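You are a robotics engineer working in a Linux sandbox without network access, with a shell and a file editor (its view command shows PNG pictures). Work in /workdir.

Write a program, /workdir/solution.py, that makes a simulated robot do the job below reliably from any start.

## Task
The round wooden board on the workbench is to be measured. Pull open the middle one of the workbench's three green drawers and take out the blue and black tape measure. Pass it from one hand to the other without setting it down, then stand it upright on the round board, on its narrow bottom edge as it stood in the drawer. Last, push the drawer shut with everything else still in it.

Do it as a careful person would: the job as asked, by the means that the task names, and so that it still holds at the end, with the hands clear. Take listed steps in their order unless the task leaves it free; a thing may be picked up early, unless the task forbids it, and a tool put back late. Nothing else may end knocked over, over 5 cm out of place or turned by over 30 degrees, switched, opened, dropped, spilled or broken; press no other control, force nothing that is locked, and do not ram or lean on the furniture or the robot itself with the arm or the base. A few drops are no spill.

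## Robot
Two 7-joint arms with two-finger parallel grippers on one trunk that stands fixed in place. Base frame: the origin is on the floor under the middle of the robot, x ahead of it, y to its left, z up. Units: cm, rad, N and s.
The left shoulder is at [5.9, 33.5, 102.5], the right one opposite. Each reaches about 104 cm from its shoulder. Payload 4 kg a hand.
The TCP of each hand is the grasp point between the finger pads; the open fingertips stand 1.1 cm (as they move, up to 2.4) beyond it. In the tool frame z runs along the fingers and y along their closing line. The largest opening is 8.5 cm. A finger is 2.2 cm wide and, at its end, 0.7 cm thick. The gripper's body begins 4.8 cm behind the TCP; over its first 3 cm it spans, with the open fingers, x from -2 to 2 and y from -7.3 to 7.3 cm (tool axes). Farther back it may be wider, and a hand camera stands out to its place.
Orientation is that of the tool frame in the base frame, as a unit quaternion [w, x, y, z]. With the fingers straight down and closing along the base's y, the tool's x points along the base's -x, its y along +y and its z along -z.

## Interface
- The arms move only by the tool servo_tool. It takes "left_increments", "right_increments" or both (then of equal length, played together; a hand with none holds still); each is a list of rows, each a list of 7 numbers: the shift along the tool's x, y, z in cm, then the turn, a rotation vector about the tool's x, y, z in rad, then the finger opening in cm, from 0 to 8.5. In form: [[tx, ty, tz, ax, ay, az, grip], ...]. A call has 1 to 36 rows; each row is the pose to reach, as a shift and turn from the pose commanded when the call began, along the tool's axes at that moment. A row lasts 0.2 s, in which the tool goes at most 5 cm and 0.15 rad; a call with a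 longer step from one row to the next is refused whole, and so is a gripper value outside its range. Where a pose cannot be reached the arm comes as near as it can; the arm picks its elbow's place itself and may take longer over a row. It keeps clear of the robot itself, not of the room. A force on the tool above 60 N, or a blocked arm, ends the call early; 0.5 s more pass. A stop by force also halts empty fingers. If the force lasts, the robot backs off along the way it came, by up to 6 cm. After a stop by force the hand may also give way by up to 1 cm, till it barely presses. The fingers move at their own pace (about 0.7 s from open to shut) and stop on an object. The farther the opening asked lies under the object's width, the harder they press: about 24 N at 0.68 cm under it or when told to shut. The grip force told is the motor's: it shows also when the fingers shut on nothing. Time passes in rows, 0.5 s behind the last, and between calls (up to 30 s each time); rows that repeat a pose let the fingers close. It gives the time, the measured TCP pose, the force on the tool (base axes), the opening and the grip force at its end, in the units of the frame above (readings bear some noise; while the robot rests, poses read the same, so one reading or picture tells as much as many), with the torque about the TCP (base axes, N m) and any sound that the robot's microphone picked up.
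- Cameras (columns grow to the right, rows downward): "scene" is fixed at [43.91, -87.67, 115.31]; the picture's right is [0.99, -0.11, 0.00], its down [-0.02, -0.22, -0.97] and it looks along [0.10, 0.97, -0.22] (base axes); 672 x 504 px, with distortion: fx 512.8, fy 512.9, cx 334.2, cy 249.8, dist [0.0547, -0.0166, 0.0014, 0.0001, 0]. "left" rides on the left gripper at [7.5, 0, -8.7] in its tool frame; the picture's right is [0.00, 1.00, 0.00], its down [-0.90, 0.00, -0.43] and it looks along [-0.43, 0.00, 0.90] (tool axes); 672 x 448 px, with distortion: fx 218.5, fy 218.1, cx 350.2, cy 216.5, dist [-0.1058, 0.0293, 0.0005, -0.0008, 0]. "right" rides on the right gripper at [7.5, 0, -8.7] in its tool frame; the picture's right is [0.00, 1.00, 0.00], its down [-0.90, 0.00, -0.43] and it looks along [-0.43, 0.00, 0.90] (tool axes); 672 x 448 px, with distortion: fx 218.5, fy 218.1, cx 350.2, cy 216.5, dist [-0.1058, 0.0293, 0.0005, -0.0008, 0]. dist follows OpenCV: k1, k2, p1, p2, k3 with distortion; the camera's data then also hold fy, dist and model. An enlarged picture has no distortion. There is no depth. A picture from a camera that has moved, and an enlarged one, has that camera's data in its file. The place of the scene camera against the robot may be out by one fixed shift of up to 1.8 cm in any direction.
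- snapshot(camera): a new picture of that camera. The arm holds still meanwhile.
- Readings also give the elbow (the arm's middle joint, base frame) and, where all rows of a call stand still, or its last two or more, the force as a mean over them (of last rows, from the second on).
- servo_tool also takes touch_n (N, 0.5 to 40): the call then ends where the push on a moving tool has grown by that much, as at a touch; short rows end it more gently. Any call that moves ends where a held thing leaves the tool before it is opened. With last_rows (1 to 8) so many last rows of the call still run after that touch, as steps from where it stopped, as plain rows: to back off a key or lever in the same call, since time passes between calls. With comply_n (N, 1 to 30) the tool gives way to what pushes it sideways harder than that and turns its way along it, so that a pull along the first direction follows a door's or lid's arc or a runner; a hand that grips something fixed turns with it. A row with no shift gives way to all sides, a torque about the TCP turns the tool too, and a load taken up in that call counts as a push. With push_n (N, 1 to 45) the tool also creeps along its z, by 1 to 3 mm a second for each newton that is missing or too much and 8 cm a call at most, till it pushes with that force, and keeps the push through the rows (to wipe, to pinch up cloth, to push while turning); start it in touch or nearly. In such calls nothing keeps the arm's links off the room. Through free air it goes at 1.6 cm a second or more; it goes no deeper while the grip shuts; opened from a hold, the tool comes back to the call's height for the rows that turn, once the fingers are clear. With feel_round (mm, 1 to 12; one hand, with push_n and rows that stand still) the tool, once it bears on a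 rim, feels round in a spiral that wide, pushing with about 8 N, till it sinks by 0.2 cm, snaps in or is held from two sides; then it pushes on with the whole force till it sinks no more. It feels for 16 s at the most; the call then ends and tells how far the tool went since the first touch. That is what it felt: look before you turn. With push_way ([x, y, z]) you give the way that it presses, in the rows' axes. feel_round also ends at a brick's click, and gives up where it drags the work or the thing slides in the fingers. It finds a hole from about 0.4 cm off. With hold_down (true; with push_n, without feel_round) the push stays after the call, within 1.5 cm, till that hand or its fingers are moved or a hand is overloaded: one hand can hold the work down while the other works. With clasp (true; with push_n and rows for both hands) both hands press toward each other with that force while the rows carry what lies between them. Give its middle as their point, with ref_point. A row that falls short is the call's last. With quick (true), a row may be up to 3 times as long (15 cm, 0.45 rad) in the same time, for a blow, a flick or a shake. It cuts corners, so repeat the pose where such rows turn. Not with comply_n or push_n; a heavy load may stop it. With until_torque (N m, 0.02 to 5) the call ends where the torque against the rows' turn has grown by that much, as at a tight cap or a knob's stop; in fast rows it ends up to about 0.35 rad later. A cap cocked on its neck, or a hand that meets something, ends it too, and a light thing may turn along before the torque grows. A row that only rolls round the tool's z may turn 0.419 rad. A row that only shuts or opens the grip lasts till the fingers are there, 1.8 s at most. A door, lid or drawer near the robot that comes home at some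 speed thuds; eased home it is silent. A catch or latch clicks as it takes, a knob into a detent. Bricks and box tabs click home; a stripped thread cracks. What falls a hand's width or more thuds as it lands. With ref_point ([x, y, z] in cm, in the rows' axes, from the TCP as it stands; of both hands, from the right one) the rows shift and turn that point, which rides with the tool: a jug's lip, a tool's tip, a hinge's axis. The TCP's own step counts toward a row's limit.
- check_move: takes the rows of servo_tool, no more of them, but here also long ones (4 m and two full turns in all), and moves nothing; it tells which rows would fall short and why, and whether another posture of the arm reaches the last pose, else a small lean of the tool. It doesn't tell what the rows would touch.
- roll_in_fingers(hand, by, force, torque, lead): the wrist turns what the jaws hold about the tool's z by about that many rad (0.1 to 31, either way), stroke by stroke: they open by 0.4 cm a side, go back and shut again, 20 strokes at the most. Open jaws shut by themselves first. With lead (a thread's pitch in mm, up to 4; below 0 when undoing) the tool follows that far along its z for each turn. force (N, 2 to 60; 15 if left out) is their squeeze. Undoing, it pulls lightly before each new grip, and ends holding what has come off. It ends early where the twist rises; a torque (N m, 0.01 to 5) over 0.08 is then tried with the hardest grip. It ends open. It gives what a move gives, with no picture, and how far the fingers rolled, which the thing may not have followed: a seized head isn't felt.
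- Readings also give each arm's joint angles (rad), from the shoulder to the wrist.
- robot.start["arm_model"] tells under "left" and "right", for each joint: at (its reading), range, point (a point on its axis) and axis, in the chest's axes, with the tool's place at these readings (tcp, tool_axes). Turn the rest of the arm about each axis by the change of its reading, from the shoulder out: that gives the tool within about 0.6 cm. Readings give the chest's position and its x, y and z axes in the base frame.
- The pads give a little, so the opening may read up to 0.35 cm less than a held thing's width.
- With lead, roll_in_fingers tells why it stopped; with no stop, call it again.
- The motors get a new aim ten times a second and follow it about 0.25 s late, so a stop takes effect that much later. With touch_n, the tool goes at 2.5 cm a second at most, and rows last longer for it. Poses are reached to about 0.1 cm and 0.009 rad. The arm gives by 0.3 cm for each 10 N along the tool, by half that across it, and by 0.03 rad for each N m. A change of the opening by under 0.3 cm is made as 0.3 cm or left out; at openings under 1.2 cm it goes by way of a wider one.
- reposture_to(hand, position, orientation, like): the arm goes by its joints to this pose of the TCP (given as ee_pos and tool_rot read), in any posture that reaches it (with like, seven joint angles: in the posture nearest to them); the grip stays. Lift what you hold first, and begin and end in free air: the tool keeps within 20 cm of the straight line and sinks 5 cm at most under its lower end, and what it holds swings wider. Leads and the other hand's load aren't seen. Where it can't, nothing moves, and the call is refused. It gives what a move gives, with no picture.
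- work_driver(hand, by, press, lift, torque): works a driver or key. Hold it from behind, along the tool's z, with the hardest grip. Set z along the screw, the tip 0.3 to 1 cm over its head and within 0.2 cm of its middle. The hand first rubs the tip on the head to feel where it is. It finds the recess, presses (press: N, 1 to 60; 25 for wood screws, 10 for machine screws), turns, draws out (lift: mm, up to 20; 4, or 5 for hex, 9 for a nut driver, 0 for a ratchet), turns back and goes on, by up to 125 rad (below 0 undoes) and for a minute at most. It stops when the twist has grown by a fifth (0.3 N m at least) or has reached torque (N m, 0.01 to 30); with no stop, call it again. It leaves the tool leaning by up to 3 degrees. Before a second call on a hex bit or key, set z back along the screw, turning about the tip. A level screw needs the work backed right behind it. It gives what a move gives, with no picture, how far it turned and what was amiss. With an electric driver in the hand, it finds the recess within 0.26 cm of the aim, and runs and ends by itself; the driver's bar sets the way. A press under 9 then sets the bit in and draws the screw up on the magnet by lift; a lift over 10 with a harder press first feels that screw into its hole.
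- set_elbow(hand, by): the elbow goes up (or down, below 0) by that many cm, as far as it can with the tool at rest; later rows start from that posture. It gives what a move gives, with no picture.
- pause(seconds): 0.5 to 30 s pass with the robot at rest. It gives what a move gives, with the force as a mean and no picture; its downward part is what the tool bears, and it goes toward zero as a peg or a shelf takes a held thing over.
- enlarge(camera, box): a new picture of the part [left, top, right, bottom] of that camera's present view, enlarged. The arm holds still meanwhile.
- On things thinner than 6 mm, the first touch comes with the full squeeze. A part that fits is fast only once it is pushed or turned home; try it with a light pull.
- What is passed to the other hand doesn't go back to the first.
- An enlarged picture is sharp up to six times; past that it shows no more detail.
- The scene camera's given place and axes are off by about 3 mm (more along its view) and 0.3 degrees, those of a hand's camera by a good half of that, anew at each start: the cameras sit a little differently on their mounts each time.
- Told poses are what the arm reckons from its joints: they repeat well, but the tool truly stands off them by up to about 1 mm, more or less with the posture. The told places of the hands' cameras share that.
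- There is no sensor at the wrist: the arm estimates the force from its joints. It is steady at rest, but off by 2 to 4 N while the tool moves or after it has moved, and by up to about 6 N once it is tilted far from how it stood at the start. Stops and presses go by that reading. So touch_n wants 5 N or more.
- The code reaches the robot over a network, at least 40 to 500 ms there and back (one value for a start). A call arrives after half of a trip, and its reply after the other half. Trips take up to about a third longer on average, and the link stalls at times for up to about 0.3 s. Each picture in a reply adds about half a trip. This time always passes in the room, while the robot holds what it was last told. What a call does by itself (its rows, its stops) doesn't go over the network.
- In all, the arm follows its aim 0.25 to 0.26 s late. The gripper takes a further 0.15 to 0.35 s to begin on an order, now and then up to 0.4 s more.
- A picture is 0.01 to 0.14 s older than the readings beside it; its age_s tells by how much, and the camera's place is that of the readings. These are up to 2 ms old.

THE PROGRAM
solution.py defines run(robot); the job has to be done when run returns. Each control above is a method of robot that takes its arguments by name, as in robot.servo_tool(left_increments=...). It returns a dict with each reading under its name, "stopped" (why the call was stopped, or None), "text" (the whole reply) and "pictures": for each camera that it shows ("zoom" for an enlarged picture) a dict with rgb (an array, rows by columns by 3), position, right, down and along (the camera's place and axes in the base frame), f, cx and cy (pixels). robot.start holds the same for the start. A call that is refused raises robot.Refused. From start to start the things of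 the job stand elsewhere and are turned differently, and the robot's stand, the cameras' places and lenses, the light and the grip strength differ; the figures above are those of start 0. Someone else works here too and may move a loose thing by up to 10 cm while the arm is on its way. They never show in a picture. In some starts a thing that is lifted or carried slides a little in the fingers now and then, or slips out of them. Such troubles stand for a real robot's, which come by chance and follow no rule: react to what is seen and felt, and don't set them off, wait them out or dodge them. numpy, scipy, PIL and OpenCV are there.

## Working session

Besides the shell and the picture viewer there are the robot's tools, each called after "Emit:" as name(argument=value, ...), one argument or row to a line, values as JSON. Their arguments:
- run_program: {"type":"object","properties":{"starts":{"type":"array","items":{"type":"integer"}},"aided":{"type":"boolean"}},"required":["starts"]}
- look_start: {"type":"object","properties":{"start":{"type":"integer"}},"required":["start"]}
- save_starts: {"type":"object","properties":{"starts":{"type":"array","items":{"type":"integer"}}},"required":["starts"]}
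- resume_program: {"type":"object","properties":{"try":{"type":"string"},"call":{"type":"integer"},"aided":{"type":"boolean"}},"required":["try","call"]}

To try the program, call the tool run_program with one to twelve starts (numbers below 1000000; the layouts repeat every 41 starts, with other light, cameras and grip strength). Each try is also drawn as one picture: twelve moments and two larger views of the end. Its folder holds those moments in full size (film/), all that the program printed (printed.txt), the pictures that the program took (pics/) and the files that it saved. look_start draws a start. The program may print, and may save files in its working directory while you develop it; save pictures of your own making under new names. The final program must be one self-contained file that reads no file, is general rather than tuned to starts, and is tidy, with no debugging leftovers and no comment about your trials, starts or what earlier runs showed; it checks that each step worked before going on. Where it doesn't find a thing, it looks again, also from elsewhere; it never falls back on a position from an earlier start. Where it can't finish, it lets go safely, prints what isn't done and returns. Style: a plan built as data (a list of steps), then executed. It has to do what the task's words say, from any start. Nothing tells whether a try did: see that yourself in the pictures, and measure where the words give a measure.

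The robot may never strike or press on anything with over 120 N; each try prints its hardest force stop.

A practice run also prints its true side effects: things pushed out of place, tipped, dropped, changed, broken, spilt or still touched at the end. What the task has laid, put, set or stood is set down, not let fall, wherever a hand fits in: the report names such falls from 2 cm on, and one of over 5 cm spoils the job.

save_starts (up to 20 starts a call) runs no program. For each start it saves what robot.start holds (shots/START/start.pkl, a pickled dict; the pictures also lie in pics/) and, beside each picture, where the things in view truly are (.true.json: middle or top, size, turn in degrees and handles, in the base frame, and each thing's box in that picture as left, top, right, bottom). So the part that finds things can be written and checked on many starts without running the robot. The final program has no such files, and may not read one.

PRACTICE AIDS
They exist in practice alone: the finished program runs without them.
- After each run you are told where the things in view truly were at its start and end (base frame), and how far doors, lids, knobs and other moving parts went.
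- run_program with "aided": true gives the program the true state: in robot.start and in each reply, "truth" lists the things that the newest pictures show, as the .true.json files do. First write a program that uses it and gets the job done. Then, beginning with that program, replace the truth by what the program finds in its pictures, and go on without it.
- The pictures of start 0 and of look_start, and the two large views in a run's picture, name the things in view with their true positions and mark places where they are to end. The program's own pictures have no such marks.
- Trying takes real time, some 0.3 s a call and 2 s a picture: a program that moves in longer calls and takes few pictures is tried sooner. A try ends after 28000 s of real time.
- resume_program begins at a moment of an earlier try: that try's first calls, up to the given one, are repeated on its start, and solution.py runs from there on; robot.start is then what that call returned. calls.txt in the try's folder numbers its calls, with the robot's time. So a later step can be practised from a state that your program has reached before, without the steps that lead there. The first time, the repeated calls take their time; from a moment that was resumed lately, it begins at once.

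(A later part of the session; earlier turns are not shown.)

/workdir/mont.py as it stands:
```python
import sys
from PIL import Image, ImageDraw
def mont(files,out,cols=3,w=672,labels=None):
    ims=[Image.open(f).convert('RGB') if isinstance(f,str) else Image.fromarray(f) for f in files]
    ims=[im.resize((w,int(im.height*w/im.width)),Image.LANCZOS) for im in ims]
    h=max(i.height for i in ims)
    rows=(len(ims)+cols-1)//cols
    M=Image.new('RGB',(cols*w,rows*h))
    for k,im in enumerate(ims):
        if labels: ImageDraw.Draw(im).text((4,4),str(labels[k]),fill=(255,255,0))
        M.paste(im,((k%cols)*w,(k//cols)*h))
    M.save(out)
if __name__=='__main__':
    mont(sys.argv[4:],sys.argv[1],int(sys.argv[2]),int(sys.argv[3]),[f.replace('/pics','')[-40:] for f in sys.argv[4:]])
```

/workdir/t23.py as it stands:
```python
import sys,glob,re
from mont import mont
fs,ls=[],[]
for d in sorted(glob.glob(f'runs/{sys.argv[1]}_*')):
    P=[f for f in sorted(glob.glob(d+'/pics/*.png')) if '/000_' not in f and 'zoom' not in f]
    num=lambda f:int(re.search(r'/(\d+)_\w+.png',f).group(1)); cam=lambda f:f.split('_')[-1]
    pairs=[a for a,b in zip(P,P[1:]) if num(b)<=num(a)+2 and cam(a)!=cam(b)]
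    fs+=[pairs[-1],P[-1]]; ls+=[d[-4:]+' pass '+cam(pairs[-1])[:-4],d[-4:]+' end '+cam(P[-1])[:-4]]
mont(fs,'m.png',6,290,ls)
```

Emit:
run_program(
  starts=[12334,12375,12316,12317,12319,12320,12321,12323,12324,12325,12327,12330],
)

```text
start 12334: the program ran to its end; ended at 242 s after 98 calls; force stops 0; side effects: none; picture: runs/044_start12334/film.png
truly, at the start (base frame, cm): measuring drawer middle [71.9, 3.0, 71.5], slid to -0.0 (shut 0.0, open 32.0); cherry cheese board middle [87.9, -11.8, 86.0], turned -89.0 degrees; sanding disc middle [83.5, 12.8, 85.6], turned -82.0 degrees; sanding disc middle [83.5, 20.0, 85.6], turned -91.0 degrees; disc tray middle [83.5, 20.0, 85.9], turned 90.0 degrees
truly, at the end (base frame, cm): measuring drawer middle [71.9, 3.0, 71.5], slid to 0.0 (shut 0.0, open 32.0); tape measure middle [87.7, -11.2, 90.3], turned -15.0 degrees; cherry cheese board middle [87.9, -11.8, 86.0], turned -89.0 degrees; red-capped centre marker middle [25.5, 85.2, 107.2], turned 0.0 degrees; hook magnet middle [29.0, 86.6, 107.7], turned 0.0 degrees; hex key middle [28.5, 85.6, 97.4], turned 0.0 degrees; tool rest middle [55.4, 83.3, 103.6], turned to -0.0 degrees (shut -30.0, open 10.0); steel drift pin middle [24.2, 83.4, 93.2], turned 0.0 degrees; rest clamp lever middle [58.3, 77.2, 95.0], turned to 0.0 degrees (shut 0.0, open 70.0); round magnet middle [30.0, 86.8, 88.4], turned 0.0 degrees; belt door middle [11.8, 87.4, 103.0], turned to 0.0 degrees (shut 0.0, open 85.0); base clamp lever middle [57.8, 75.3, 80.6], turned to 0.0 degrees (shut 0.0, open 60.0); hand brush middle [81.5, -44.0, 88.9], turned 92.0 degrees
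truly, parts that move: measuring drawer slides from 0 (shut) to 320 (open) mm: -0 at the start, -0 to 296.7 on the way, 0 at the end; lathe parts drawer slides from 0 (shut) to 320 (open) mm: 0 at the start, 0 to 0 on the way, 0 at the end; calliper leg turns from 0 (shut) to 70 (open) degrees: 0 at the start, 0 to 0 on the way, 0 at the end; abrasives drawer slides from 0 (shut) to 320 (open) mm: 0 at the start, 0 to 0 on the way, 0 at the end; finishes cupboard door turns from 0 (shut) to 105 (open) degrees: 0 at the start, 0 to 0 on the way, 0 at the end; tool rest turns from -30 (shut) to 10 (open) degrees: -0 at the start, -0 to -0 on the way, -0 at the end; rest clamp lever turns from 0 (shut) to 70 (open) degrees: 0 at the start, 0 to 0 on the way, 0 at the end; base clamp lever turns from 0 (shut) to 60 (open) degrees: 0 at the start, 0 to 0 on the way, 0 at the end
Done.

start 12375: the program ran to its end; ended at 237 s after 96 calls; force stops 0; side effects: none; picture: runs/044_start12375/film.png
truly, at the start (base frame, cm): measuring drawer middle [71.9, 3.0, 71.5], slid to -0.0 (shut 0.0, open 32.0); cherry cheese board middle [87.9, -11.8, 86.0], turned -89.0 degrees; hand brush middle [81.5, -43.9, 88.9], turned 92.0 degrees; lathe parts drawer middle [71.9, -34.2, 71.5], slid to 0.0 (shut 0.0, open 32.0); sanding disc middle [83.5, 12.8, 85.6], turned -82.0 degrees; sanding disc middle [83.5, 20.0, 85.6], turned -91.0 degrees; disc tray middle [83.5, 20.0, 85.9], turned 90.0 degrees
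truly, at the end (base frame, cm): measuring drawer middle [71.9, 3.0, 71.5], slid to 0.0 (shut 0.0, open 32.0); tape measure middle [88.2, -12.1, 90.3], turned -15.0 degrees; cherry cheese board middle [87.9, -11.8, 86.0], turned -89.0 degrees; tool rest middle [55.4, 83.4, 103.6], turned to -0.0 degrees (shut -30.0, open 10.0); rest clamp lever middle [58.3, 77.2, 95.0], turned to 0.0 degrees (shut 0.0, open 70.0); base clamp lever middle [57.8, 75.3, 80.6], turned to 0.0 degrees (shut 0.0, open 60.0)
truly, parts that move: measuring drawer slides from 0 (shut) to 320 (open) mm: -0 at the start, -0 to 297.3 on the way, 0 at the end; lathe parts drawer slides from 0 (shut) to 320 (open) mm: 0 at the start, 0 to 0 on the way, 0 at the end; calliper leg turns from 0 (shut) to 70 (open) degrees: 0 at the start, 0 to 0 on the way, 0 at the end; abrasives drawer slides from 0 (shut) to 320 (open) mm: 0 at the start, 0 to 0 on the way, 0 at the end; finishes cupboard door turns from 0 (shut) to 105 (open) degrees: 0 at the start, 0 to 0 on the way, 0 at the end; tool rest turns from -30 (shut) to 10 (open) degrees: -0 at the start, -0 to -0 on the way, -0 at the end; rest clamp lever turns from 0 (shut) to 70 (open) degrees: 0 at the start, 0 to 0 on the way, 0 at the end; speed dial turns from 0 (shut) to 270 (open) degrees: 54 at the start, 54 to 54 on the way, 54 at the end
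Done.

start 12316: the program ran to its end; ended at 163 s after 62 calls; force stops 0; side effects: none; picture: runs/044_start12316/film.png
truly, at the start (base frame, cm): 
truly, at the end (base frame, cm): measuring drawer middle [71.9, 13.0, 71.5], slid to 0.0 (shut 0.0, open 32.0); tape measure middle [94.0, -2.7, 90.3], turned -175.0 degrees; cherry cheese board middle [93.5, -2.5, 86.0], turned 90.0 degrees; red-capped centre marker middle [25.5, 95.2, 107.2], turned 0.0 degrees; belt door middle [11.8, 97.4, 103.0], turned to 0.0 degrees (shut 0.0, open 85.0); start button middle [13.0, 100.1, 118.8], slid to -0.0 (shut 0.0, open 0.4); stop button middle [8.0, 100.1, 118.8], slid to -0.0 (shut 0.0, open 0.4); tool rest middle [55.4, 93.4, 103.6], turned to -0.0 degrees (shut -30.0, open 10.0); rest clamp lever middle [58.3, 87.2, 95.0], turned to 0.0 degrees (shut 0.0, open 70.0); hand brush middle [81.5, -33.9, 88.9], turned 92.0 degrees
truly, parts that move: measuring drawer slides from 0 (shut) to 320 (open) mm: 231.5 at the start, -0 to 231.5 on the way, 0 at the end; rest clamp lever turns from 0 (shut) to 70 (open) degrees: 0 at the start, 0 to 0 on the way, 0 at the end; tool rest turns from -30 (shut) to 10 (open) degrees: -0 at the start, -0 to -0 on the way, -0 at the end; abrasives drawer slides from 0 (shut) to 320 (open) mm: 0 at the start, 0 to 0 on the way, 0 at the end; finishes cupboard door turns from 0 (shut) to 105 (open) degrees: 0 at the start, 0 to 0 on the way, 0 at the end; lathe parts drawer slides from 0 (shut) to 320 (open) mm: 0 at the start, 0 to 0 on the way, 0 at the end; belt door turns from 0 (shut) to 85 (open) degrees: 0 at the start, 0 to 0 on the way, 0 at the end; start button slides from 0 (shut) to 4 (open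) mm: -0 at the start, -0 to -0 on the way, -0 at the end
Done.

start 12317: the program ran to its end; ended at 162 s after 63 calls; force stops 0; side effects: none; picture: runs/044_start12317/film.png
truly, at the start (base frame, cm): measuring drawer middle [86.9, 8.0, 71.5], slid to 0.0 (shut 0.0, open 32.0); cherry cheese board middle [89.5, -2.6, 86.0], turned -99.0 degrees
truly, at the end (base frame, cm): measuring drawer middle [86.9, 8.0, 71.5], slid to -0.0 (shut 0.0, open 32.0); tape measure middle [89.4, -2.2, 90.3], turned -144.0 degrees; cherry cheese board middle [89.5, -2.6, 86.0], turned -99.0 degrees
truly, parts that move: measuring drawer slides from 0 (shut) to 320 (open) mm: 0 at the start, 0 to 294.1 on the way, -0 at the end; lathe parts drawer slides from 0 (shut) to 320 (open) mm: 0 at the start, 0 to 0 on the way, 0 at the end; calliper leg turns from 0 (shut) to 70 (open) degrees: 0 at the start, 0 to 0 on the way, 0 at the end; abrasives drawer slides from 0 (shut) to 320 (open) mm: 0 at the start, 0 to 0 on the way, 0 at the end; finishes cupboard door turns from 0 (shut) to 105 (open) degrees: 0 at the start, 0 to 0 on the way, 0 at the end
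Done.

start 12319: the program ran to its end; ended at 187 s after 66 calls; force stops 0; side effects: none; picture: runs/044_start12319/film.png
truly, at the start (base frame, cm): measuring drawer middle [81.9, 13.0, 71.5], slid to 0.0 (shut 0.0, open 32.0); cherry cheese board middle [86.1, -6.7, 86.0], turned 79.0 degrees; hand brush middle [91.5, -34.0, 88.9], turned 92.0 degrees
truly, at the end (base frame, cm): measuring drawer middle [81.9, 13.0, 71.5], slid to 0.0 (shut 0.0, open 32.0); tape measure middle [86.5, -6.5, 90.3], turned -162.0 degrees; cherry cheese board middle [86.1, -6.7, 86.0], turned 79.0 degrees
truly, parts that move: measuring drawer slides from 0 (shut) to 320 (open) mm: 0 at the start, 0 to 294 on the way, 0 at the end; lathe parts drawer slides from 0 (shut) to 320 (open) mm: 0 at the start, 0 to 0 on the way, 0 at the end; calliper leg turns from 0 (shut) to 70 (open) degrees: 0 at the start, 0 to 0 on the way, 0 at the end
Done.

start 12320: the program ran to its end; ended at 168 s after 64 calls; force stops 0; side effects: none; picture: runs/044_start12320/film.png
truly, at the start (base frame, cm): measuring drawer middle [76.9, 3.0, 71.5], slid to 0.0 (shut 0.0, open 32.0); cherry cheese board middle [77.6, -13.2, 86.0], turned 60.0 degrees
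truly, at the end (base frame, cm): measuring drawer middle [76.9, 3.0, 71.5], slid to 0.0 (shut 0.0, open 32.0); tape measure middle [78.4, -13.1, 90.3], turned 30.0 degrees; cherry cheese board middle [77.6, -13.2, 86.0], turned 60.0 degrees
truly, parts that move: measuring drawer slides from 0 (shut) to 320 (open) mm: 0 at the start, 0 to 274.7 on the way, 0 at the end; lathe parts drawer slides from 0 (shut) to 320 (open) mm: 0 at the start, 0 to 0 on the way, 0 at the end; calliper leg turns from 0 (shut) to 70 (open) degrees: 0 at the start, 0 to 0 on the way, 0 at the end; finishes cupboard door turns from 0 (shut) to 105 (open) degrees: 0 at the start, 0 to 0 on the way, 0 at the end; abrasives drawer slides from 0 (shut) to 320 (open) mm: 0 at the start, 0 to 0 on the way, 0 at the end; tool rest turns from -30 (shut) to 10 (open) degrees: -0 at the start, -0 to -0 on the way, -0 at the end; rest clamp lever turns from 0 (shut) to 70 (open) degrees: 0 at the start, 0 to 0 on the way, 0 at the end; base clamp lever turns from 0 (shut) to 60 (open) degrees: 0 at the start, 0 to 0 on the way, 0 at the end
Done.

start 12321: the program ran to its end; ended at 165 s after 64 calls; force stops 0; side effects: none; picture: runs/044_start12321/film.png
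truly, at the start (base frame, cm): measuring drawer middle [71.9, 3.0, 71.5], slid to 0.0 (shut 0.0, open 32.0); cherry cheese board middle [75.0, -12.1, 86.0], turned -67.0 degrees; sanding disc middle [83.5, 12.8, 85.6], turned -82.0 degrees
truly, at the end (base frame, cm): measuring drawer middle [71.9, 3.0, 71.5], slid to -0.0 (shut 0.0, open 32.0); tape measure middle [75.3, -11.8, 90.3], turned 18.0 degrees; cherry cheese board middle [75.0, -12.1, 86.0], turned -67.0 degrees; hand brush middle [81.5, -43.9, 88.9], turned 92.0 degrees
truly, parts that move: measuring drawer slides from 0 (shut) to 320 (open) mm: 0 at the start, 0 to 225.7 on the way, -0 at the end; lathe parts drawer slides from 0 (shut) to 320 (open) mm: 0 at the start, 0 to 0 on the way, 0 at the end; abrasives drawer slides from 0 (shut) to 320 (open) mm: 0 at the start, 0 to 0 on the way, 0 at the end; finishes cupboard door turns from 0 (shut) to 105 (open) degrees: 0 at the start, 0 to 0 on the way, 0 at the end
Done.

start 12323: the program ran to its end; ended at 178 s after 63 calls; force stops 0; side effects: none; picture: runs/044_start12323/film.png
truly, at the start (base frame, cm): measuring drawer middle [76.9, 13.0, 71.5], slid to 0.0 (shut 0.0, open 32.0); cherry cheese board middle [85.7, -0.2, 86.0], turned 76.0 degrees
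truly, at the end (base frame, cm): measuring drawer middle [76.9, 13.0, 71.5], slid to 0.0 (shut 0.0, open 32.0); tape measure middle [85.9, 0.0, 90.3], turned 38.0 degrees; cherry cheese board middle [85.7, -0.2, 86.0], turned 76.0 degrees
truly, parts that move: measuring drawer slides from 0 (shut) to 320 (open) mm: 0 at the start, 0 to 274.3 on the way, 0 at the end; calliper leg turns from 0 (shut) to 70 (open) degrees: 0 at the start, 0 to 0 on the way, 0 at the end; abrasives drawer slides from 0 (shut) to 320 (open) mm: 0 at the start, 0 to 0 on the way, 0 at the end; lathe parts drawer slides from 0 (shut) to 320 (open) mm: 0 at the start, 0 to 0 on the way, 0 at the end
Done.

start 12324: the program ran to its end; ended at 172 s after 63 calls; force stops 0; side effects: none; picture: runs/044_start12324/film.png
truly, at the start (base frame, cm): measuring drawer middle [76.9, 8.0, 71.5], slid to 0.0 (shut 0.0, open 32.0); cherry cheese board middle [86.0, -2.4, 86.0], turned -2.0 degrees
truly, at the end (base frame, cm): measuring drawer middle [76.9, 8.0, 71.5], slid to 0.0 (shut 0.0, open 32.0); tape measure middle [86.5, -1.9, 90.3], turned -143.0 degrees; cherry cheese board middle [86.0, -2.4, 86.0], turned -2.0 degrees; red-capped centre marker middle [30.5, 90.2, 107.2], turned 0.0 degrees; hex key middle [33.5, 90.6, 97.4], turned 0.0 degrees; steel drift pin middle [29.2, 88.4, 93.2], turned 0.0 degrees; speed dial middle [25.9, 93.6, 117.5], turned to 54.0 degrees (shut 0.0, open 270.0); belt door middle [16.8, 92.4, 103.0], turned to 0.0 degrees (shut 0.0, open 85.0); tool rest middle [60.4, 88.4, 103.6], turned to -0.0 degrees (shut -30.0, open 10.0); rest clamp lever middle [63.3, 82.2, 95.0], turned to 0.0 degrees (shut 0.0, open 70.0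); round magnet middle [35.0, 91.8, 88.4], turned 0.0 degrees; start button middle [18.0, 95.1, 118.8], slid to -0.0 (shut 0.0, open 0.4); stop button middle [13.0, 95.1, 118.8], slid to -0.0 (shut 0.0, open 0.4)
truly, parts that move: measuring drawer slides from 0 (shut) to 320 (open) mm: 0 at the start, 0 to 276.2 on the way, 0 at the end; lathe parts drawer slides from 0 (shut) to 320 (open) mm: 0 at the start, 0 to 0 on the way, 0 at the end; calliper leg turns from 0 (shut) to 70 (open) degrees: 0 at the start, 0 to 0 on the way, 0 at the end; abrasives drawer slides from 0 (shut) to 320 (open) mm: 0 at the start, 0 to 0 on the way, 0 at the end; finishes cupboard door turns from 0 (shut) to 105 (open) degrees: 0 at the start, 0 to 0 on the way, 0 at the end; speed dial turns from 0 (shut) to 270 (open) degrees: 54 at the start, 54 to 54 on the way, 54 at the end; belt door turns from 0 (shut) to 85 (open) degrees: 0 at the start, 0 to 0 on the way, 0 at the end; tool rest turns from -30 (shut) to 10 (open) degrees: -0 at the start, -0 to -0 on the way, -0 at the end
Done.

start 12325: the program ran to its end; ended at 179 s after 61 calls; force stops 0; side effects: none; picture: runs/044_start12325/film.png
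truly, at the start (base frame, cm): measuring drawer middle [76.9, 8.0, 71.5], slid to 0.0 (shut 0.0, open 32.0); cherry cheese board middle [89.9, -6.6, 86.0], turned -151.0 degrees
truly, at the end (base frame, cm): measuring drawer middle [76.9, 8.0, 71.5], slid to -0.0 (shut 0.0, open 32.0); tape measure middle [90.2, -6.6, 90.3], turned -147.0 degrees; cherry cheese board middle [89.9, -6.6, 86.0], turned -151.0 degrees; belt door middle [16.8, 92.4, 103.0], turned to 0.0 degrees (shut 0.0, open 85.0); tool rest middle [60.4, 88.4, 103.6], turned to -0.0 degrees (shut -30.0, open 10.0); rest clamp lever middle [63.3, 82.2, 95.0], turned to 0.0 degrees (shut 0.0, open 70.0); belt tension lever middle [1.5, 84.1, 96.8], turned to -0.0 degrees (shut 0.0, open 22.0)
truly, parts that move: measuring drawer slides from 0 (shut) to 320 (open) mm: 0 at the start, 0 to 277.5 on the way, -0 at the end; lathe parts drawer slides from 0 (shut) to 320 (open) mm: 0 at the start, 0 to 0 on the way, 0 at the end; calliper leg turns from 0 (shut) to 70 (open) degrees: 0 at the start, 0 to 0 on the way, 0 at the end; abrasives drawer slides from 0 (shut) to 320 (open) mm: 0 at the start, 0 to 0 on the way, 0 at the end; finishes cupboard door turns from 0 (shut) to 105 (open) degrees: 0 at the start, 0 to 0 on the way, 0 at the end; rest clamp lever turns from 0 (shut) to 70 (open) degrees: 0 at the start, 0 to 0 on the way, 0 at the end; belt door turns from 0 (shut) to 85 (open) degrees: 0 at the start, 0 to 0 on the way, 0 at the end; tool rest turns from -30 (shut) to 10 (open) degrees: -0 at the start, -0 to -0 on the way, -0 at the end
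Done.

start 12327: the program ran to its end; ended at 186 s after 69 calls; force stops 0; side effects: none; picture: runs/044_start12327/film.png
truly, at the start (base frame, cm): measuring drawer middle [71.9, 13.0, 71.5], slid to 0.0 (shut 0.0, open 32.0); cherry cheese board middle [91.2, 1.8, 86.0], turned -90.0 degrees
truly, at the end (base frame, cm): measuring drawer middle [71.9, 13.0, 71.5], slid to -0.0 (shut 0.0, open 32.0); tape measure middle [91.1, 1.9, 90.3], turned -36.0 degrees; cherry cheese board middle [91.2, 1.8, 86.0], turned -90.0 degrees; tool rest middle [55.4, 93.4, 103.6], turned to -0.0 degrees (shut -30.0, open 10.0); hand brush middle [81.5, -33.9, 88.9], turned 92.0 degrees; speed dial middle [20.9, 98.6, 117.5], turned to 54.0 degrees (shut 0.0, open 270.0)
truly, parts that move: measuring drawer slides from 0 (shut) to 320 (open) mm: 0 at the start, 0 to 221.5 on the way, -0 at the end; rest clamp lever turns from 0 (shut) to 70 (open) degrees: 0 at the start, 0 to 0 on the way, 0 at the end; tool rest turns from -30 (shut) to 10 (open) degrees: -0 at the start, -0 to -0 on the way, -0 at the end; speed dial turns from 0 (shut) to 270 (open) degrees: 54 at the start, 54 to 54 on the way, 54 at the end; abrasives drawer slides from 0 (shut) to 320 (open) mm: 0 at the start, 0 to 0 on the way, 0 at the end; calliper leg turns from 0 (shut) to 70 (open) degrees: 0 at the start, 0 to 0 on the way, 0 at the end; finishes cupboard door turns from 0 (shut) to 105 (open) degrees: 0 at the start, 0 to 0 on the way, 0 at the end; lathe parts drawer slides from 0 (shut) to 320 (open) mm: 0 at the start, 0 to 0 on the way, 0 at the end
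Done.

start 12330: the program ran to its end; ended at 166 s after 64 calls; force stops 0; side effects: none; picture: runs/044_start12330/film.png
truly, at the start (base frame, cm): measuring drawer middle [76.9, 8.0, 71.5], slid to 0.0 (shut 0.0, open 32.0); cherry cheese board middle [81.1, -3.1, 86.0], turned -179.0 degrees
truly, at the end (base frame, cm): measuring drawer middle [76.9, 8.0, 71.5], slid to 0.0 (shut 0.0, open 32.0); tape measure middle [80.9, -3.4, 90.3], turned -128.0 degrees; cherry cheese board middle [81.1, -3.1, 86.0], turned -179.0 degrees; belt door middle [16.8, 92.4, 103.0], turned to 0.0 degrees (shut 0.0, open 85.0); tool rest middle [60.4, 88.3, 103.6], turned to -0.0 degrees (shut -30.0, open 10.0); rest clamp lever middle [63.3, 82.2, 95.0], turned to 0.0 degrees (shut 0.0, open 70.0); belt tension lever middle [1.5, 84.1, 96.8], turned to -0.0 degrees (shut 0.0, open 22.0)
truly, parts that move: measuring drawer slides from 0 (shut) to 320 (open) mm: 0 at the start, 0 to 272.9 on the way, 0 at the end; speed dial turns from 0 (shut) to 270 (open) degrees: 54 at the start, 54 to 54 on the way, 54 at the end; belt door turns from 0 (shut) to 85 (open) degrees: 0 at the start, 0 to 0 on the way, 0 at the end; tool rest turns from -30 (shut) to 10 (open) degrees: -0 at the start, -0 to -0 on the way, -0 at the end; rest clamp lever turns from 0 (shut) to 70 (open) degrees: 0 at the start, 0 to 0 on the way, 0 at the end; stop button slides from 0 (shut) to 4 (open) mm: -0 at the start, -0 to -0 on the way, -0 at the end; belt tension lever turns from 0 (shut) to 22 (open) degrees: -0 at the start, -0 to -0 on the way, -0 at the end; calliper leg turns from 0 (shut) to 70 (open) degrees: 0 at the start, 0 to 0 on the way, 0 at the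 end
Done.
```

```bash
cd /workdir && python3 t23.py 044 && cat runs/044_*/printed.txt | sort | uniq -c
```

```text
     12 Done.
```

View /workdir/m.png

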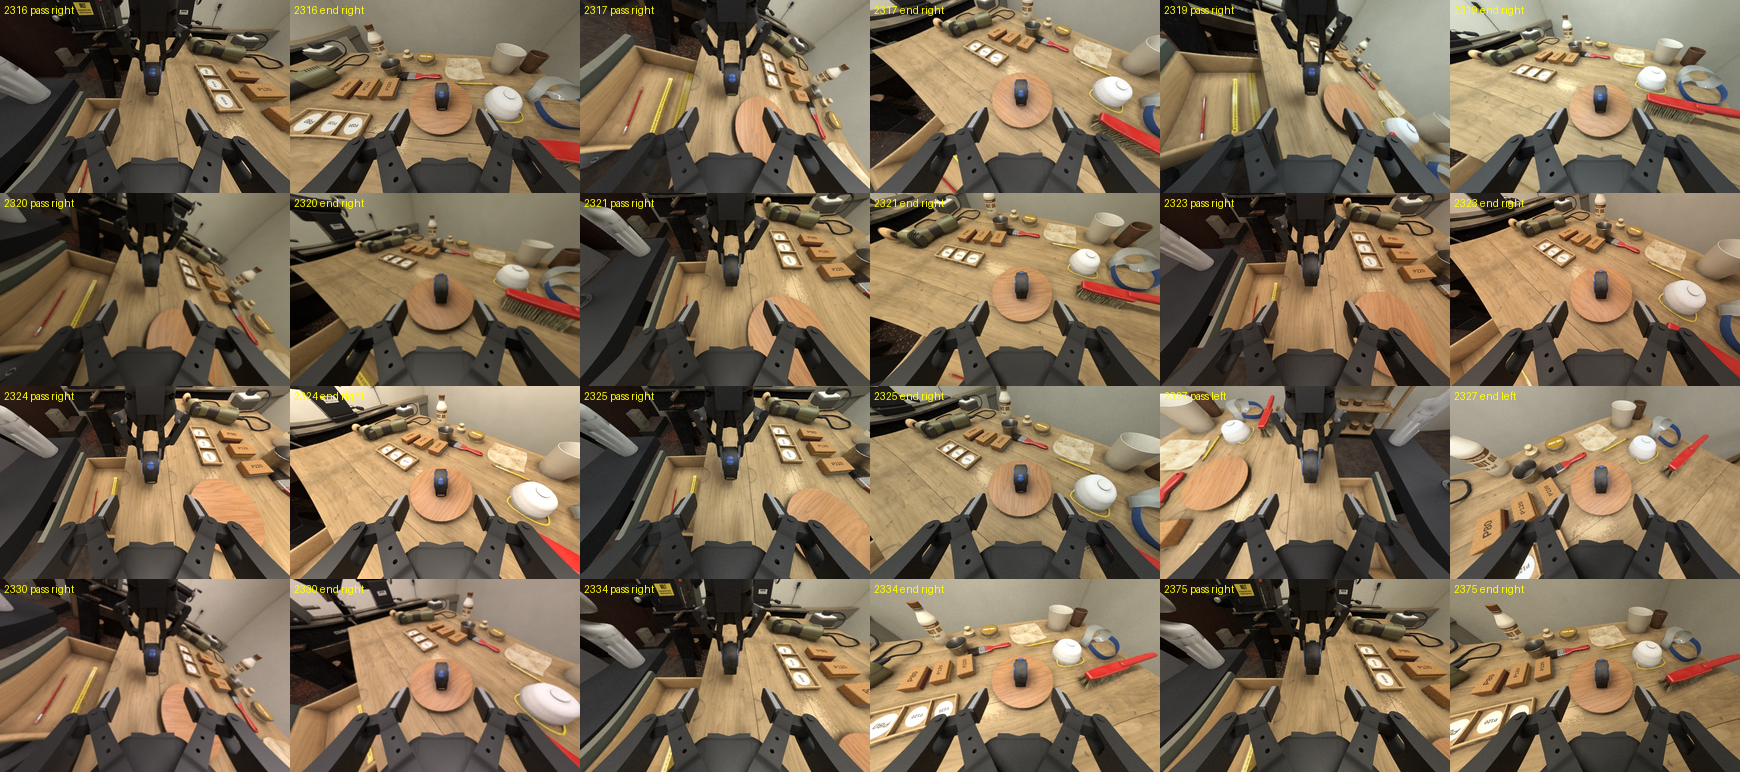

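View /workdir/runs/044_start12316/film.png

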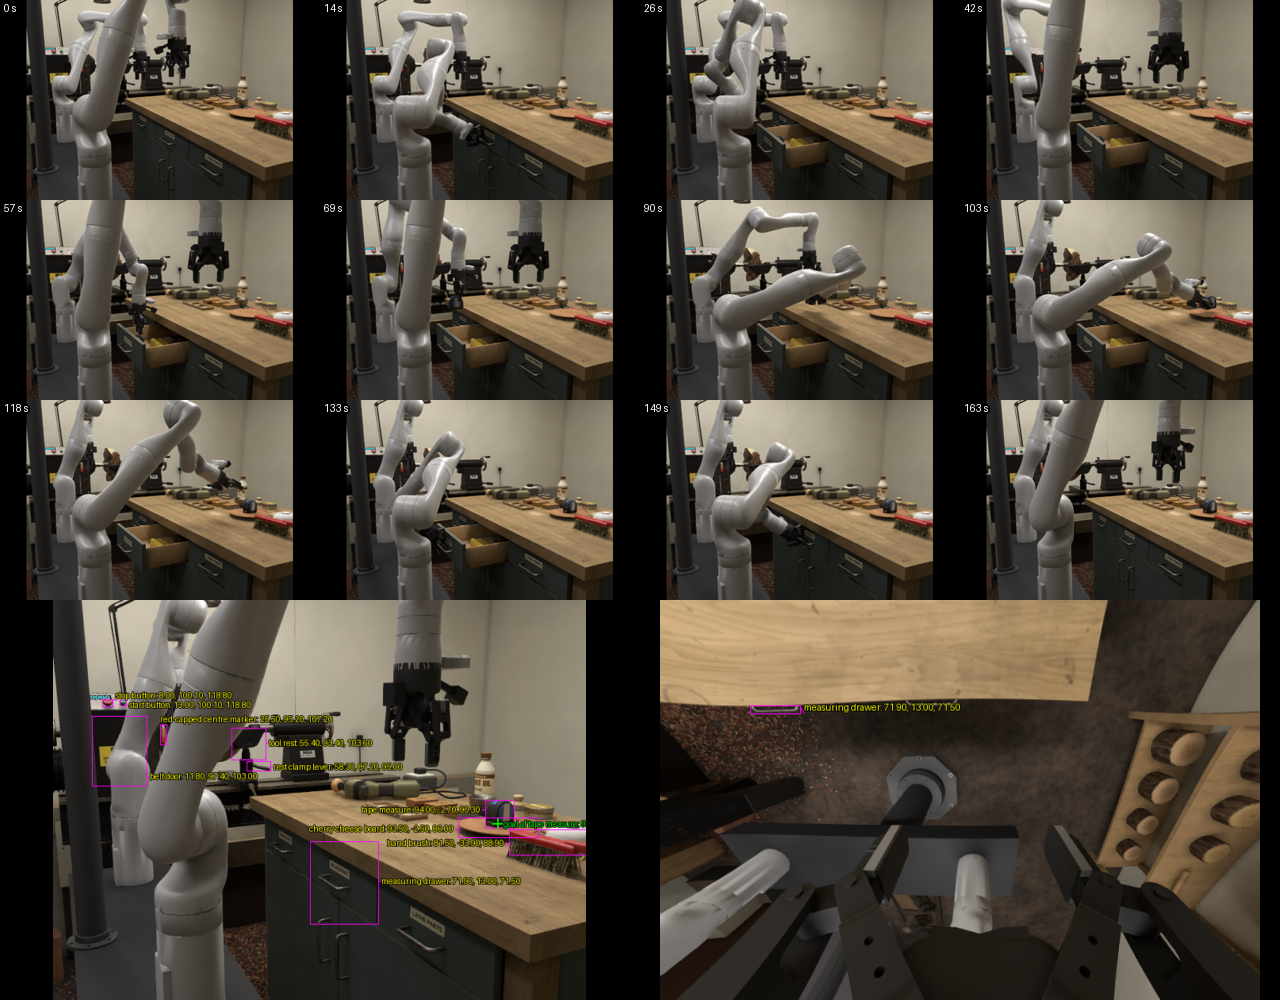

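Emit:
run_program(
  starts=[12300,12308,12310,12312,12313,12314,12322,12326,12328,12329,12332,12336],
)

```text
start 12300: the program ran to its end; ended at 166 s after 63 calls; force stops 0; side effects: none; picture: runs/045_start12300/film.png
truly, at the start (base frame, cm): measuring drawer middle [76.9, -2.0, 71.5], slid to 0.0 (shut 0.0, open 32.0); cherry cheese board middle [78.2, -9.4, 86.0], turned 77.0 degrees
truly, at the end (base frame, cm): measuring drawer middle [76.9, -2.0, 71.5], slid to -0.0 (shut 0.0, open 32.0); tape measure middle [78.1, -9.1, 90.3], turned -176.0 degrees; cherry cheese board middle [78.2, -9.4, 86.0], turned 77.0 degrees; rest clamp lever middle [63.3, 72.2, 95.0], turned to 0.0 degrees (shut 0.0, open 70.0); tool rest middle [60.4, 78.4, 103.6], turned to -0.0 degrees (shut -30.0, open 10.0); base clamp lever middle [62.8, 70.3, 80.6], turned to 0.0 degrees (shut 0.0, open 60.0); belt door middle [16.8, 82.4, 103.0], turned to 0.0 degrees (shut 0.0, open 85.0)
truly, parts that move: measuring drawer slides from 0 (shut) to 320 (open) mm: 0 at the start, 0 to 275.1 on the way, -0 at the end; lathe parts drawer slides from 0 (shut) to 320 (open) mm: 0 at the start, 0 to 0 on the way, 0 at the end; calliper leg turns from 0 (shut) to 70 (open) degrees: 0 at the start, 0 to 0 on the way, 0 at the end; abrasives drawer slides from 0 (shut) to 320 (open) mm: 0 at the start, 0 to 0 on the way, 0 at the end; rest clamp lever turns from 0 (shut) to 70 (open) degrees: 0 at the start, 0 to 0 on the way, 0 at the end; tool rest turns from -30 (shut) to 10 (open) degrees: -0 at the start, -0 to -0 on the way, -0 at the end; base clamp lever turns from 0 (shut) to 60 (open) degrees: 0 at the start, 0 to 0 on the way, 0 at the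 end; belt door turns from 0 (shut) to 85 (open) degrees: 0 at the start, 0 to 0 on the way, 0 at the end
Done.

start 12308: the program ran to its end; ended at 247 s after 101 calls; force stops 0; side effects: none; picture: runs/045_start12308/film.png
truly, at the start (base frame, cm): measuring drawer middle [71.9, 3.0, 71.5], slid to 0.0 (shut 0.0, open 32.0); cherry cheese board middle [80.5, -13.5, 86.0], turned 177.0 degrees; hand brush middle [81.5, -43.9, 88.9], turned 92.0 degrees; lathe parts drawer middle [71.9, -34.2, 71.5], slid to 0.0 (shut 0.0, open 32.0)
truly, at the end (base frame, cm): measuring drawer middle [71.9, 3.0, 71.5], slid to 0.0 (shut 0.0, open 32.0); tape measure middle [80.7, -13.5, 90.3], turned -164.0 degrees; cherry cheese board middle [80.5, -13.5, 86.0], turned 177.0 degrees
truly, parts that move: measuring drawer slides from 0 (shut) to 320 (open) mm: 0 at the start, 0 to 295.4 on the way, 0 at the end; lathe parts drawer slides from 0 (shut) to 320 (open) mm: 0 at the start, 0 to 0 on the way, 0 at the end; rest clamp lever turns from 0 (shut) to 70 (open) degrees: 0 at the start, 0 to 0 on the way, 0 at the end; base clamp lever turns from 0 (shut) to 60 (open) degrees: 0 at the start, 0 to 0 on the way, 0 at the end; calliper leg turns from 0 (shut) to 70 (open) degrees: 0 at the start, 0 to 0 on the way, 0 at the end; abrasives drawer slides from 0 (shut) to 320 (open) mm: 0 at the start, 0 to 0 on the way, 0 at the end
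pass it to the other hand: the tape measure slipped from the left hand
Done.

start 12310: the program ran to its end; ended at 177 s after 64 calls; force stops 0; side effects: none; picture: runs/045_start12310/film.png
truly, at the start (base frame, cm): measuring drawer middle [76.9, 13.0, 71.5], slid to 0.0 (shut 0.0, open 32.0); cherry cheese board middle [92.1, 1.2, 86.0], turned -1.0 degrees
truly, at the end (base frame, cm): measuring drawer middle [76.9, 13.0, 71.5], slid to 0.0 (shut 0.0, open 32.0); tape measure middle [92.1, 1.4, 90.3], turned -36.0 degrees; cherry cheese board middle [92.1, 1.2, 86.0], turned -1.0 degrees
truly, parts that move: measuring drawer slides from 0 (shut) to 320 (open) mm: 0 at the start, 0 to 279.8 on the way, 0 at the end; calliper leg turns from 0 (shut) to 70 (open) degrees: 0 at the start, 0 to 0 on the way, 0 at the end; belt door turns from 0 (shut) to 85 (open) degrees: 0 at the start, 0 to 0 on the way, 0 at the end; belt tension lever turns from 0 (shut) to 22 (open) degrees: -0 at the start, -0 to -0 on the way, -0 at the end; lathe spindle turns from 0 (shut) to 360 (open) degrees: -0 at the start, -0 to -0 on the way, -0 at the end; abrasives drawer slides from 0 (shut) to 320 (open) mm: 0 at the start, 0 to 0 on the way, 0 at the end; rest clamp lever turns from 0 (shut) to 70 (open) degrees: 0 at the start, 0 to 0 on the way, 0 at the end; tool rest turns from -30 (shut) to 10 (open) degrees: -0 at the start, -0 to -0 on the way, -0 at the end
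Done.

start 12312: the program ran to its end; ended at 186 s after 65 calls; force stops 0; side effects: none; picture: runs/045_start12312/film.png
truly, at the start (base frame, cm): measuring drawer middle [81.9, 3.0, 71.5], slid to 0.0 (shut 0.0, open 32.0); cherry cheese board middle [83.2, -5.6, 86.0], turned -23.0 degrees
truly, at the end (base frame, cm): measuring drawer middle [81.9, 3.0, 71.5], slid to 0.0 (shut 0.0, open 32.0); tape measure middle [84.0, -5.4, 90.3], turned -145.0 degrees; cherry cheese board middle [83.2, -5.6, 86.0], turned -23.0 degrees; tool rest middle [65.4, 83.4, 103.6], turned to -0.0 degrees (shut -30.0, open 10.0); rest clamp lever middle [68.3, 77.2, 95.0], turned to 0.0 degrees (shut 0.0, open 70.0)
truly, parts that move: measuring drawer slides from 0 (shut) to 320 (open) mm: 0 at the start, 0 to 294.5 on the way, 0 at the end; lathe parts drawer slides from 0 (shut) to 320 (open) mm: 0 at the start, 0 to 0 on the way, 0 at the end; tool rest turns from -30 (shut) to 10 (open) degrees: -0 at the start, -0 to -0 on the way, -0 at the end; rest clamp lever turns from 0 (shut) to 70 (open) degrees: 0 at the start, 0 to 0 on the way, 0 at the end; calliper leg turns from 0 (shut) to 70 (open) degrees: 0 at the start, 0 to 0 on the way, 0 at the end; timber cupboard door turns from 0 (shut) to 105 (open) degrees: 0 at the start, 0 to 0 on the way, 0 at the end
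Done.

start 12313: the program ran to its end; ended at 171 s after 65 calls; force stops 0; side effects: none; picture: runs/045_start12313/film.png
truly, at the start (base frame, cm): measuring drawer middle [63.6, -52.3, 71.5], slid to 0.0 (shut 0.0, open 32.0); cherry cheese board middle [65.2, -77.6, 86.0], turned -137.0 degrees; sanding disc middle [78.7, -53.5, 85.6], turned -127.0 degrees
truly, at the end (base frame, cm): measuring drawer middle [63.6, -52.3, 71.5], slid to -0.0 (shut 0.0, open 32.0); tape measure middle [65.3, -78.2, 90.3], turned 113.0 degrees; cherry cheese board middle [65.2, -77.6, 86.0], turned -137.0 degrees; hand brush middle [37.1, -92.3, 88.9], turned 47.0 degrees
truly, parts that move: measuring drawer slides from 0 (shut) to 320 (open) mm: 0 at the start, 0 to 285.4 on the way, -0 at the end; calliper leg turns from 0 (shut) to 70 (open) degrees: 0 at the start, 0 to 0 on the way, 0 at the end; lathe parts drawer slides from 0 (shut) to 320 (open) mm: 0 at the start, 0 to 0 on the way, 0 at the end; stop button slides from 0 (shut) to 4 (open) mm: -0 at the start, -0 to -0 on the way, -0 at the end; start button slides from 0 (shut) to 4 (open) mm: -0 at the start, -0 to -0 on the way, -0 at the end; speed dial turns from 0 (shut) to 270 (open) degrees: 54 at the start, 54 to 54 on the way, 54 at the end
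Done.

start 12314: the program ran to its end; ended at 174 s after 64 calls; force stops 0; side effects: none; picture: runs/045_start12314/film.png
truly, at the start (base frame, cm): measuring drawer middle [95.4, 0.8, 71.5], slid to 0.0 (shut 0.0, open 32.0); cherry cheese board middle [92.5, -19.1, 86.0], turned 36.0 degrees
truly, at the end (base frame, cm): measuring drawer middle [95.4, 0.8, 71.5], slid to 0.0 (shut 0.0, open 32.0); tape measure middle [92.7, -18.9, 90.3], turned -21.0 degrees; cherry cheese board middle [92.5, -19.1, 86.0], turned 36.0 degrees; hand brush middle [69.0, -39.2, 88.9], turned 47.0 degrees
truly, parts that move: measuring drawer slides from 0 (shut) to 320 (open) mm: 0 at the start, 0 to 293.7 on the way, 0 at the end; lathe parts drawer slides from 0 (shut) to 320 (open) mm: 0 at the start, 0 to 0 on the way, 0 at the end; calliper leg turns from 0 (shut) to 70 (open) degrees: 0 at the start, 0 to 0 on the way, 0 at the end
Done.

start 12322: the program ran to its end; ended at 210 s after 76 calls; force stops 0; side effects: none; picture: runs/045_start12322/film.png
truly, at the start (base frame, cm): measuring drawer middle [76.9, 8.0, 71.5], slid to 0.0 (shut 0.0, open 32.0); cherry cheese board middle [86.8, -7.3, 86.0], turned -160.0 degrees
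truly, at the end (base frame, cm): measuring drawer middle [76.9, 8.0, 71.5], slid to 0.0 (shut 0.0, open 32.0); tape measure middle [86.7, -7.2, 90.3], turned -147.0 degrees; cherry cheese board middle [86.8, -7.3, 86.0], turned -160.0 degrees; red-capped centre marker middle [30.5, 90.2, 107.2], turned 0.0 degrees; hex key middle [33.5, 90.6, 97.4], turned 0.0 degrees; steel drift pin middle [29.2, 88.4, 93.2], turned 0.0 degrees; speed dial middle [26.0, 93.6, 117.5], turned to 54.0 degrees (shut 0.0, open 270.0); belt door middle [16.8, 92.4, 103.0], turned to 0.0 degrees (shut 0.0, open 85.0); tool rest middle [60.4, 88.3, 103.6], turned to -0.0 degrees (shut -30.0, open 10.0); rest clamp lever middle [63.3, 82.2, 95.0], turned to 0.0 degrees (shut 0.0, open 70.0); round magnet middle [35.0, 91.8, 88.4], turned 0.0 degrees; start button middle [18.0, 95.1, 118.8], slid to -0.0 (shut 0.0, open 0.4); stop button middle [13.0, 95.1, 118.8], slid to -0.0 (shut 0.0, open 0.4)
truly, parts that move: measuring drawer slides from 0 (shut) to 320 (open) mm: 0 at the start, 0 to 274.5 on the way, 0 at the end; lathe parts drawer slides from 0 (shut) to 320 (open) mm: 0 at the start, 0 to 0 on the way, 0 at the end; speed dial turns from 0 (shut) to 270 (open) degrees: 54 at the start, 54 to 54 on the way, 54 at the end; belt door turns from 0 (shut) to 85 (open) degrees: 0 at the start, 0 to 0 on the way, 0 at the end; tool rest turns from -30 (shut) to 10 (open) degrees: -0 at the start, -0 to -0 on the way, -0 at the end; rest clamp lever turns from 0 (shut) to 70 (open) degrees: 0 at the start, 0 to 0 on the way, 0 at the end; start button slides from 0 (shut) to 4 (open) mm: -0 at the start, -0 to -0 on the way, -0 at the end; stop button slides from 0 (shut) to 4 (open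) mm: -0 at the start, -0 to -0 on the way, -0 at the end
Done.

start 12326: the program ran to its end; ended at 189 s after 70 calls; force stops 0; side effects: none; picture: runs/045_start12326/film.png
truly, at the start (base frame, cm): 
truly, at the end (base frame, cm): measuring drawer middle [59.3, 49.4, 71.5], slid to 0.0 (shut 0.0, open 32.0); tape measure middle [71.1, 48.4, 90.3], turned 42.0 degrees; cherry cheese board middle [71.1, 48.4, 86.0], turned -51.0 degrees; rest clamp lever middle [-2.8, 92.3, 95.0], turned to 0.0 degrees (shut 0.0, open 70.0); tool rest middle [-9.1, 94.6, 103.6], turned to -0.0 degrees (shut -30.0, open 10.0); sanding pad middle [30.0, 96.1, 88.3], turned to -0.0 degrees (shut 0.0, open 360.0); base clamp lever middle [-1.7, 90.6, 80.6], turned to 0.0 degrees (shut 0.0, open 60.0); abrasives drawer middle [33.0, 75.7, 71.5], slid to 0.0 (shut 0.0, open 32.0); red-capped centre marker middle [-31.6, 74.8, 107.2], turned 45.0 degrees; hex key middle [-29.8, 77.2, 97.4], turned 45.0 degrees; angle drill middle [46.9, 94.8, 88.3], turned 143.0 degrees
truly, parts that move: measuring drawer slides from 0 (shut) to 320 (open) mm: 0 at the start, 0 to 216.2 on the way, 0 at the end; rest clamp lever turns from 0 (shut) to 70 (open) degrees: 0 at the start, 0 to 0 on the way, 0 at the end; tool rest turns from -30 (shut) to 10 (open) degrees: -0 at the start, -0 to -0 on the way, -0 at the end; sanding pad turns from 0 (shut) to 360 (open) degrees: -0 at the start, -0 to -0 on the way, -0 at the end; base clamp lever turns from 0 (shut) to 60 (open) degrees: 0 at the start, 0 to 0 on the way, 0 at the end; abrasives drawer slides from 0 (shut) to 320 (open) mm: 0 at the start, 0 to 0 on the way, 0 at the end; calliper leg turns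 from 0 (shut) to 70 (open) degrees: 0 at the start, 0 to 0 on the way, 0 at the end; lathe parts drawer slides from 0 (shut) to 320 (open) mm: 0 at the start, 0 to 0 on the way, 0 at the end
Done.

start 12328: the program ran to its end; ended at 230 s after 96 calls; force stops 0; side effects: none; picture: runs/045_start12328/film.png
truly, at the start (base frame, cm): measuring drawer middle [71.9, -2.0, 71.5], slid to 0.0 (shut 0.0, open 32.0); cherry cheese board middle [70.3, -21.4, 86.0], turned 90.0 degrees; hand brush middle [81.5, -48.9, 88.9], turned 92.0 degrees
truly, at the end (base frame, cm): measuring drawer middle [71.9, -2.0, 71.5], slid to -0.0 (shut 0.0, open 32.0); tape measure middle [70.7, -20.7, 90.3], turned -154.0 degrees; cherry cheese board middle [70.3, -21.4, 86.0], turned 90.0 degrees; rest clamp lever middle [58.3, 72.2, 95.0], turned to 0.0 degrees (shut 0.0, open 70.0); tool rest middle [55.4, 78.4, 103.6], turned to -0.0 degrees (shut -30.0, open 10.0); hex key middle [28.5, 80.6, 97.4], turned 0.0 degrees; round magnet middle [28.5, 82.1, 98.1], turned 0.0 degrees; base clamp lever middle [57.8, 70.3, 80.6], turned to 0.0 degrees (shut 0.0, open 60.0); steel drift pin middle [24.2, 78.4, 93.2], turned 0.0 degrees; round magnet middle [30.0, 81.8, 88.4], turned 0.0 degrees
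truly, parts that move: measuring drawer slides from 0 (shut) to 320 (open) mm: 0 at the start, 0 to 297.9 on the way, -0 at the end; lathe parts drawer slides from 0 (shut) to 320 (open) mm: 0 at the start, 0 to 0 on the way, 0 at the end; calliper leg turns from 0 (shut) to 70 (open) degrees: 0 at the start, 0 to 0 on the way, 0 at the end; abrasives drawer slides from 0 (shut) to 320 (open) mm: 0 at the start, 0 to 0 on the way, 0 at the end; finishes cupboard door turns from 0 (shut) to 105 (open) degrees: 0 at the start, 0 to 0 on the way, 0 at the end; rest clamp lever turns from 0 (shut) to 70 (open) degrees: 0 at the start, 0 to 0 on the way, 0 at the end; tool rest turns from -30 (shut) to 10 (open) degrees: -0 at the start, -0 to -0 on the way, -0 at the end; base clamp lever turns from 0 (shut) to 60 (open) degrees: 0 at the start, 0 to 0 on the way, 0 at the end
Done.

start 12329: the program ran to its end; ended at 206 s after 84 calls; force stops 0; side effects: none; picture: runs/045_start12329/film.png
truly, at the start (base frame, cm): 
truly, at the end (base frame, cm): measuring drawer middle [71.9, 13.0, 71.5], slid to 0.0 (shut 0.0, open 32.0); tape measure middle [88.3, -4.9, 90.3], turned 168.0 degrees; cherry cheese board middle [88.3, -4.9, 86.0], turned 1.0 degrees; red-capped centre marker middle [25.5, 95.2, 107.2], turned 0.0 degrees; hook magnet middle [29.0, 96.6, 107.7], turned 0.0 degrees; hex key middle [28.5, 95.6, 97.4], turned 0.0 degrees; steel drift pin middle [24.2, 93.4, 93.2], turned 0.0 degrees; belt door middle [11.8, 97.4, 103.0], turned to 0.0 degrees (shut 0.0, open 85.0); stop button middle [8.0, 100.1, 118.8], slid to -0.0 (shut 0.0, open 0.4); belt tension lever middle [-3.5, 89.1, 96.8], turned to -0.0 degrees (shut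 0.0, open 22.0); tool rest middle [55.4, 93.3, 103.6], turned to -0.0 degrees (shut -30.0, open 10.0); rest clamp lever middle [58.3, 87.2, 95.0], turned to 0.0 degrees (shut 0.0, open 70.0); direction switch middle [0.0, 100.3, 118.8], turned to 0.0 degrees (shut 0.0, open 90.0)
truly, parts that move: measuring drawer slides from 0 (shut) to 320 (open) mm: -0 at the start, -0 to 300.1 on the way, 0 at the end; rest clamp lever turns from 0 (shut) to 70 (open) degrees: 0 at the start, 0 to 0 on the way, 0 at the end; tool rest turns from -30 (shut) to 10 (open) degrees: -0 at the start, -0 to -0 on the way, -0 at the end; calliper leg turns from 0 (shut) to 70 (open) degrees: 0 at the start, 0 to 0 on the way, 0 at the end; abrasives drawer slides from 0 (shut) to 320 (open) mm: 0 at the start, 0 to 0 on the way, 0 at the end; finishes cupboard door turns from 0 (shut) to 105 (open) degrees: 0 at the start, 0 to 0 on the way, 0 at the end; belt door turns from 0 (shut) to 85 (open) degrees: 0 at the start, 0 to 0 on the way, 0 at the end; lathe parts drawer slides from 0 (shut) to 320 (open) mm: 0 at the start, 0 to 0 on the way, 0 at the end
Done.

start 12332: the program ran to its end; ended at 245 s after 100 calls; force stops 0; side effects: none; picture: runs/045_start12332/film.png
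truly, at the start (base frame, cm): measuring drawer middle [71.9, 13.0, 71.5], slid to 0.0 (shut 0.0, open 32.0); cherry cheese board middle [82.8, -1.9, 86.0], turned 148.0 degrees
truly, at the end (base frame, cm): measuring drawer middle [71.9, 13.0, 71.5], slid to -0.0 (shut 0.0, open 32.0); tape measure middle [83.3, -1.9, 90.3], turned -158.0 degrees; cherry cheese board middle [82.8, -1.9, 86.0], turned 148.0 degrees; hand brush middle [81.5, -34.0, 88.9], turned 92.0 degrees
truly, parts that move: measuring drawer slides from 0 (shut) to 320 (open) mm: 0 at the start, 0 to 297.2 on the way, -0 at the end; lathe parts drawer slides from 0 (shut) to 320 (open) mm: 0 at the start, 0 to 0 on the way, 0 at the end; rest clamp lever turns from 0 (shut) to 70 (open) degrees: 0 at the start, 0 to 0 on the way, 0 at the end; calliper leg turns from 0 (shut) to 70 (open) degrees: 0 at the start, 0 to 0 on the way, 0 at the end; abrasives drawer slides from 0 (shut) to 320 (open) mm: 0 at the start, 0 to 0 on the way, 0 at the end; finishes cupboard door turns from 0 (shut) to 105 (open) degrees: 0 at the start, 0 to 0 on the way, 0 at the end
Done.

start 12336: the program ran to its end; ended at 200 s after 77 calls; force stops 0; side effects: none; picture: runs/045_start12336/film.png
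truly, at the start (base frame, cm): measuring drawer middle [71.9, -7.0, 71.5], slid to 0.0 (shut 0.0, open 32.0); cherry cheese board middle [87.7, -21.6, 86.0], turned 53.0 degrees; hand brush middle [81.5, -53.9, 88.9], turned 92.0 degrees
truly, at the end (base frame, cm): measuring drawer middle [71.9, -7.0, 71.5], slid to 0.0 (shut 0.0, open 32.0); tape measure middle [87.7, -21.1, 90.3], turned -157.0 degrees; cherry cheese board middle [87.7, -21.6, 86.0], turned 53.0 degrees
truly, parts that move: measuring drawer slides from 0 (shut) to 320 (open) mm: 0 at the start, 0 to 224 on the way, 0 at the end; abrasives drawer slides from 0 (shut) to 320 (open) mm: 0 at the start, 0 to 0 on the way, 0 at the end; finishes cupboard door turns from 0 (shut) to 105 (open) degrees: 0 at the start, 0 to 0 on the way, 0 at the end; calliper leg turns from 0 (shut) to 70 (open) degrees: 0 at the start, 0 to 0 on the way, 0 at the end; lathe parts drawer slides from 0 (shut) to 320 (open) mm: 0 at the start, 0 to 0 on the way, 0 at the end
Done.
```

```bash
cd /workdir && python3 t23.py 045; ls runs/045_start12308/pics/*.png | xargs -n1 basename | tr '\n' ' '; python3 - <<'E'
import glob,os
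from PIL import Image, ImageDraw
fs=sorted(glob.glob('/workdir/runs/045_start12308/pics/*.png'))[3:]
W,H=336,224; n=len(fs); c=5; r=(n+c-1)//c
im=Image.new('RGB',(W*c,H*r))
for i,f in enumerate(fs):
    p=Image.open(f).convert('RGB').resize((W,H)); ImageDraw.Draw(p).text((3,3),os.path.basename(f),fill='yellow'); im.paste(p,(i%c*W,i//c*H))
im.save('/workdir/m2.png')
E
```

```text
000_left.png 000_right.png 000_scene.png 002_right.png 020_right.png 036_right.png 042_left.png 064_left.png 068_left.png 079_right.png 080_left.png 092_right.png 094_right.png 103_right.png 
```

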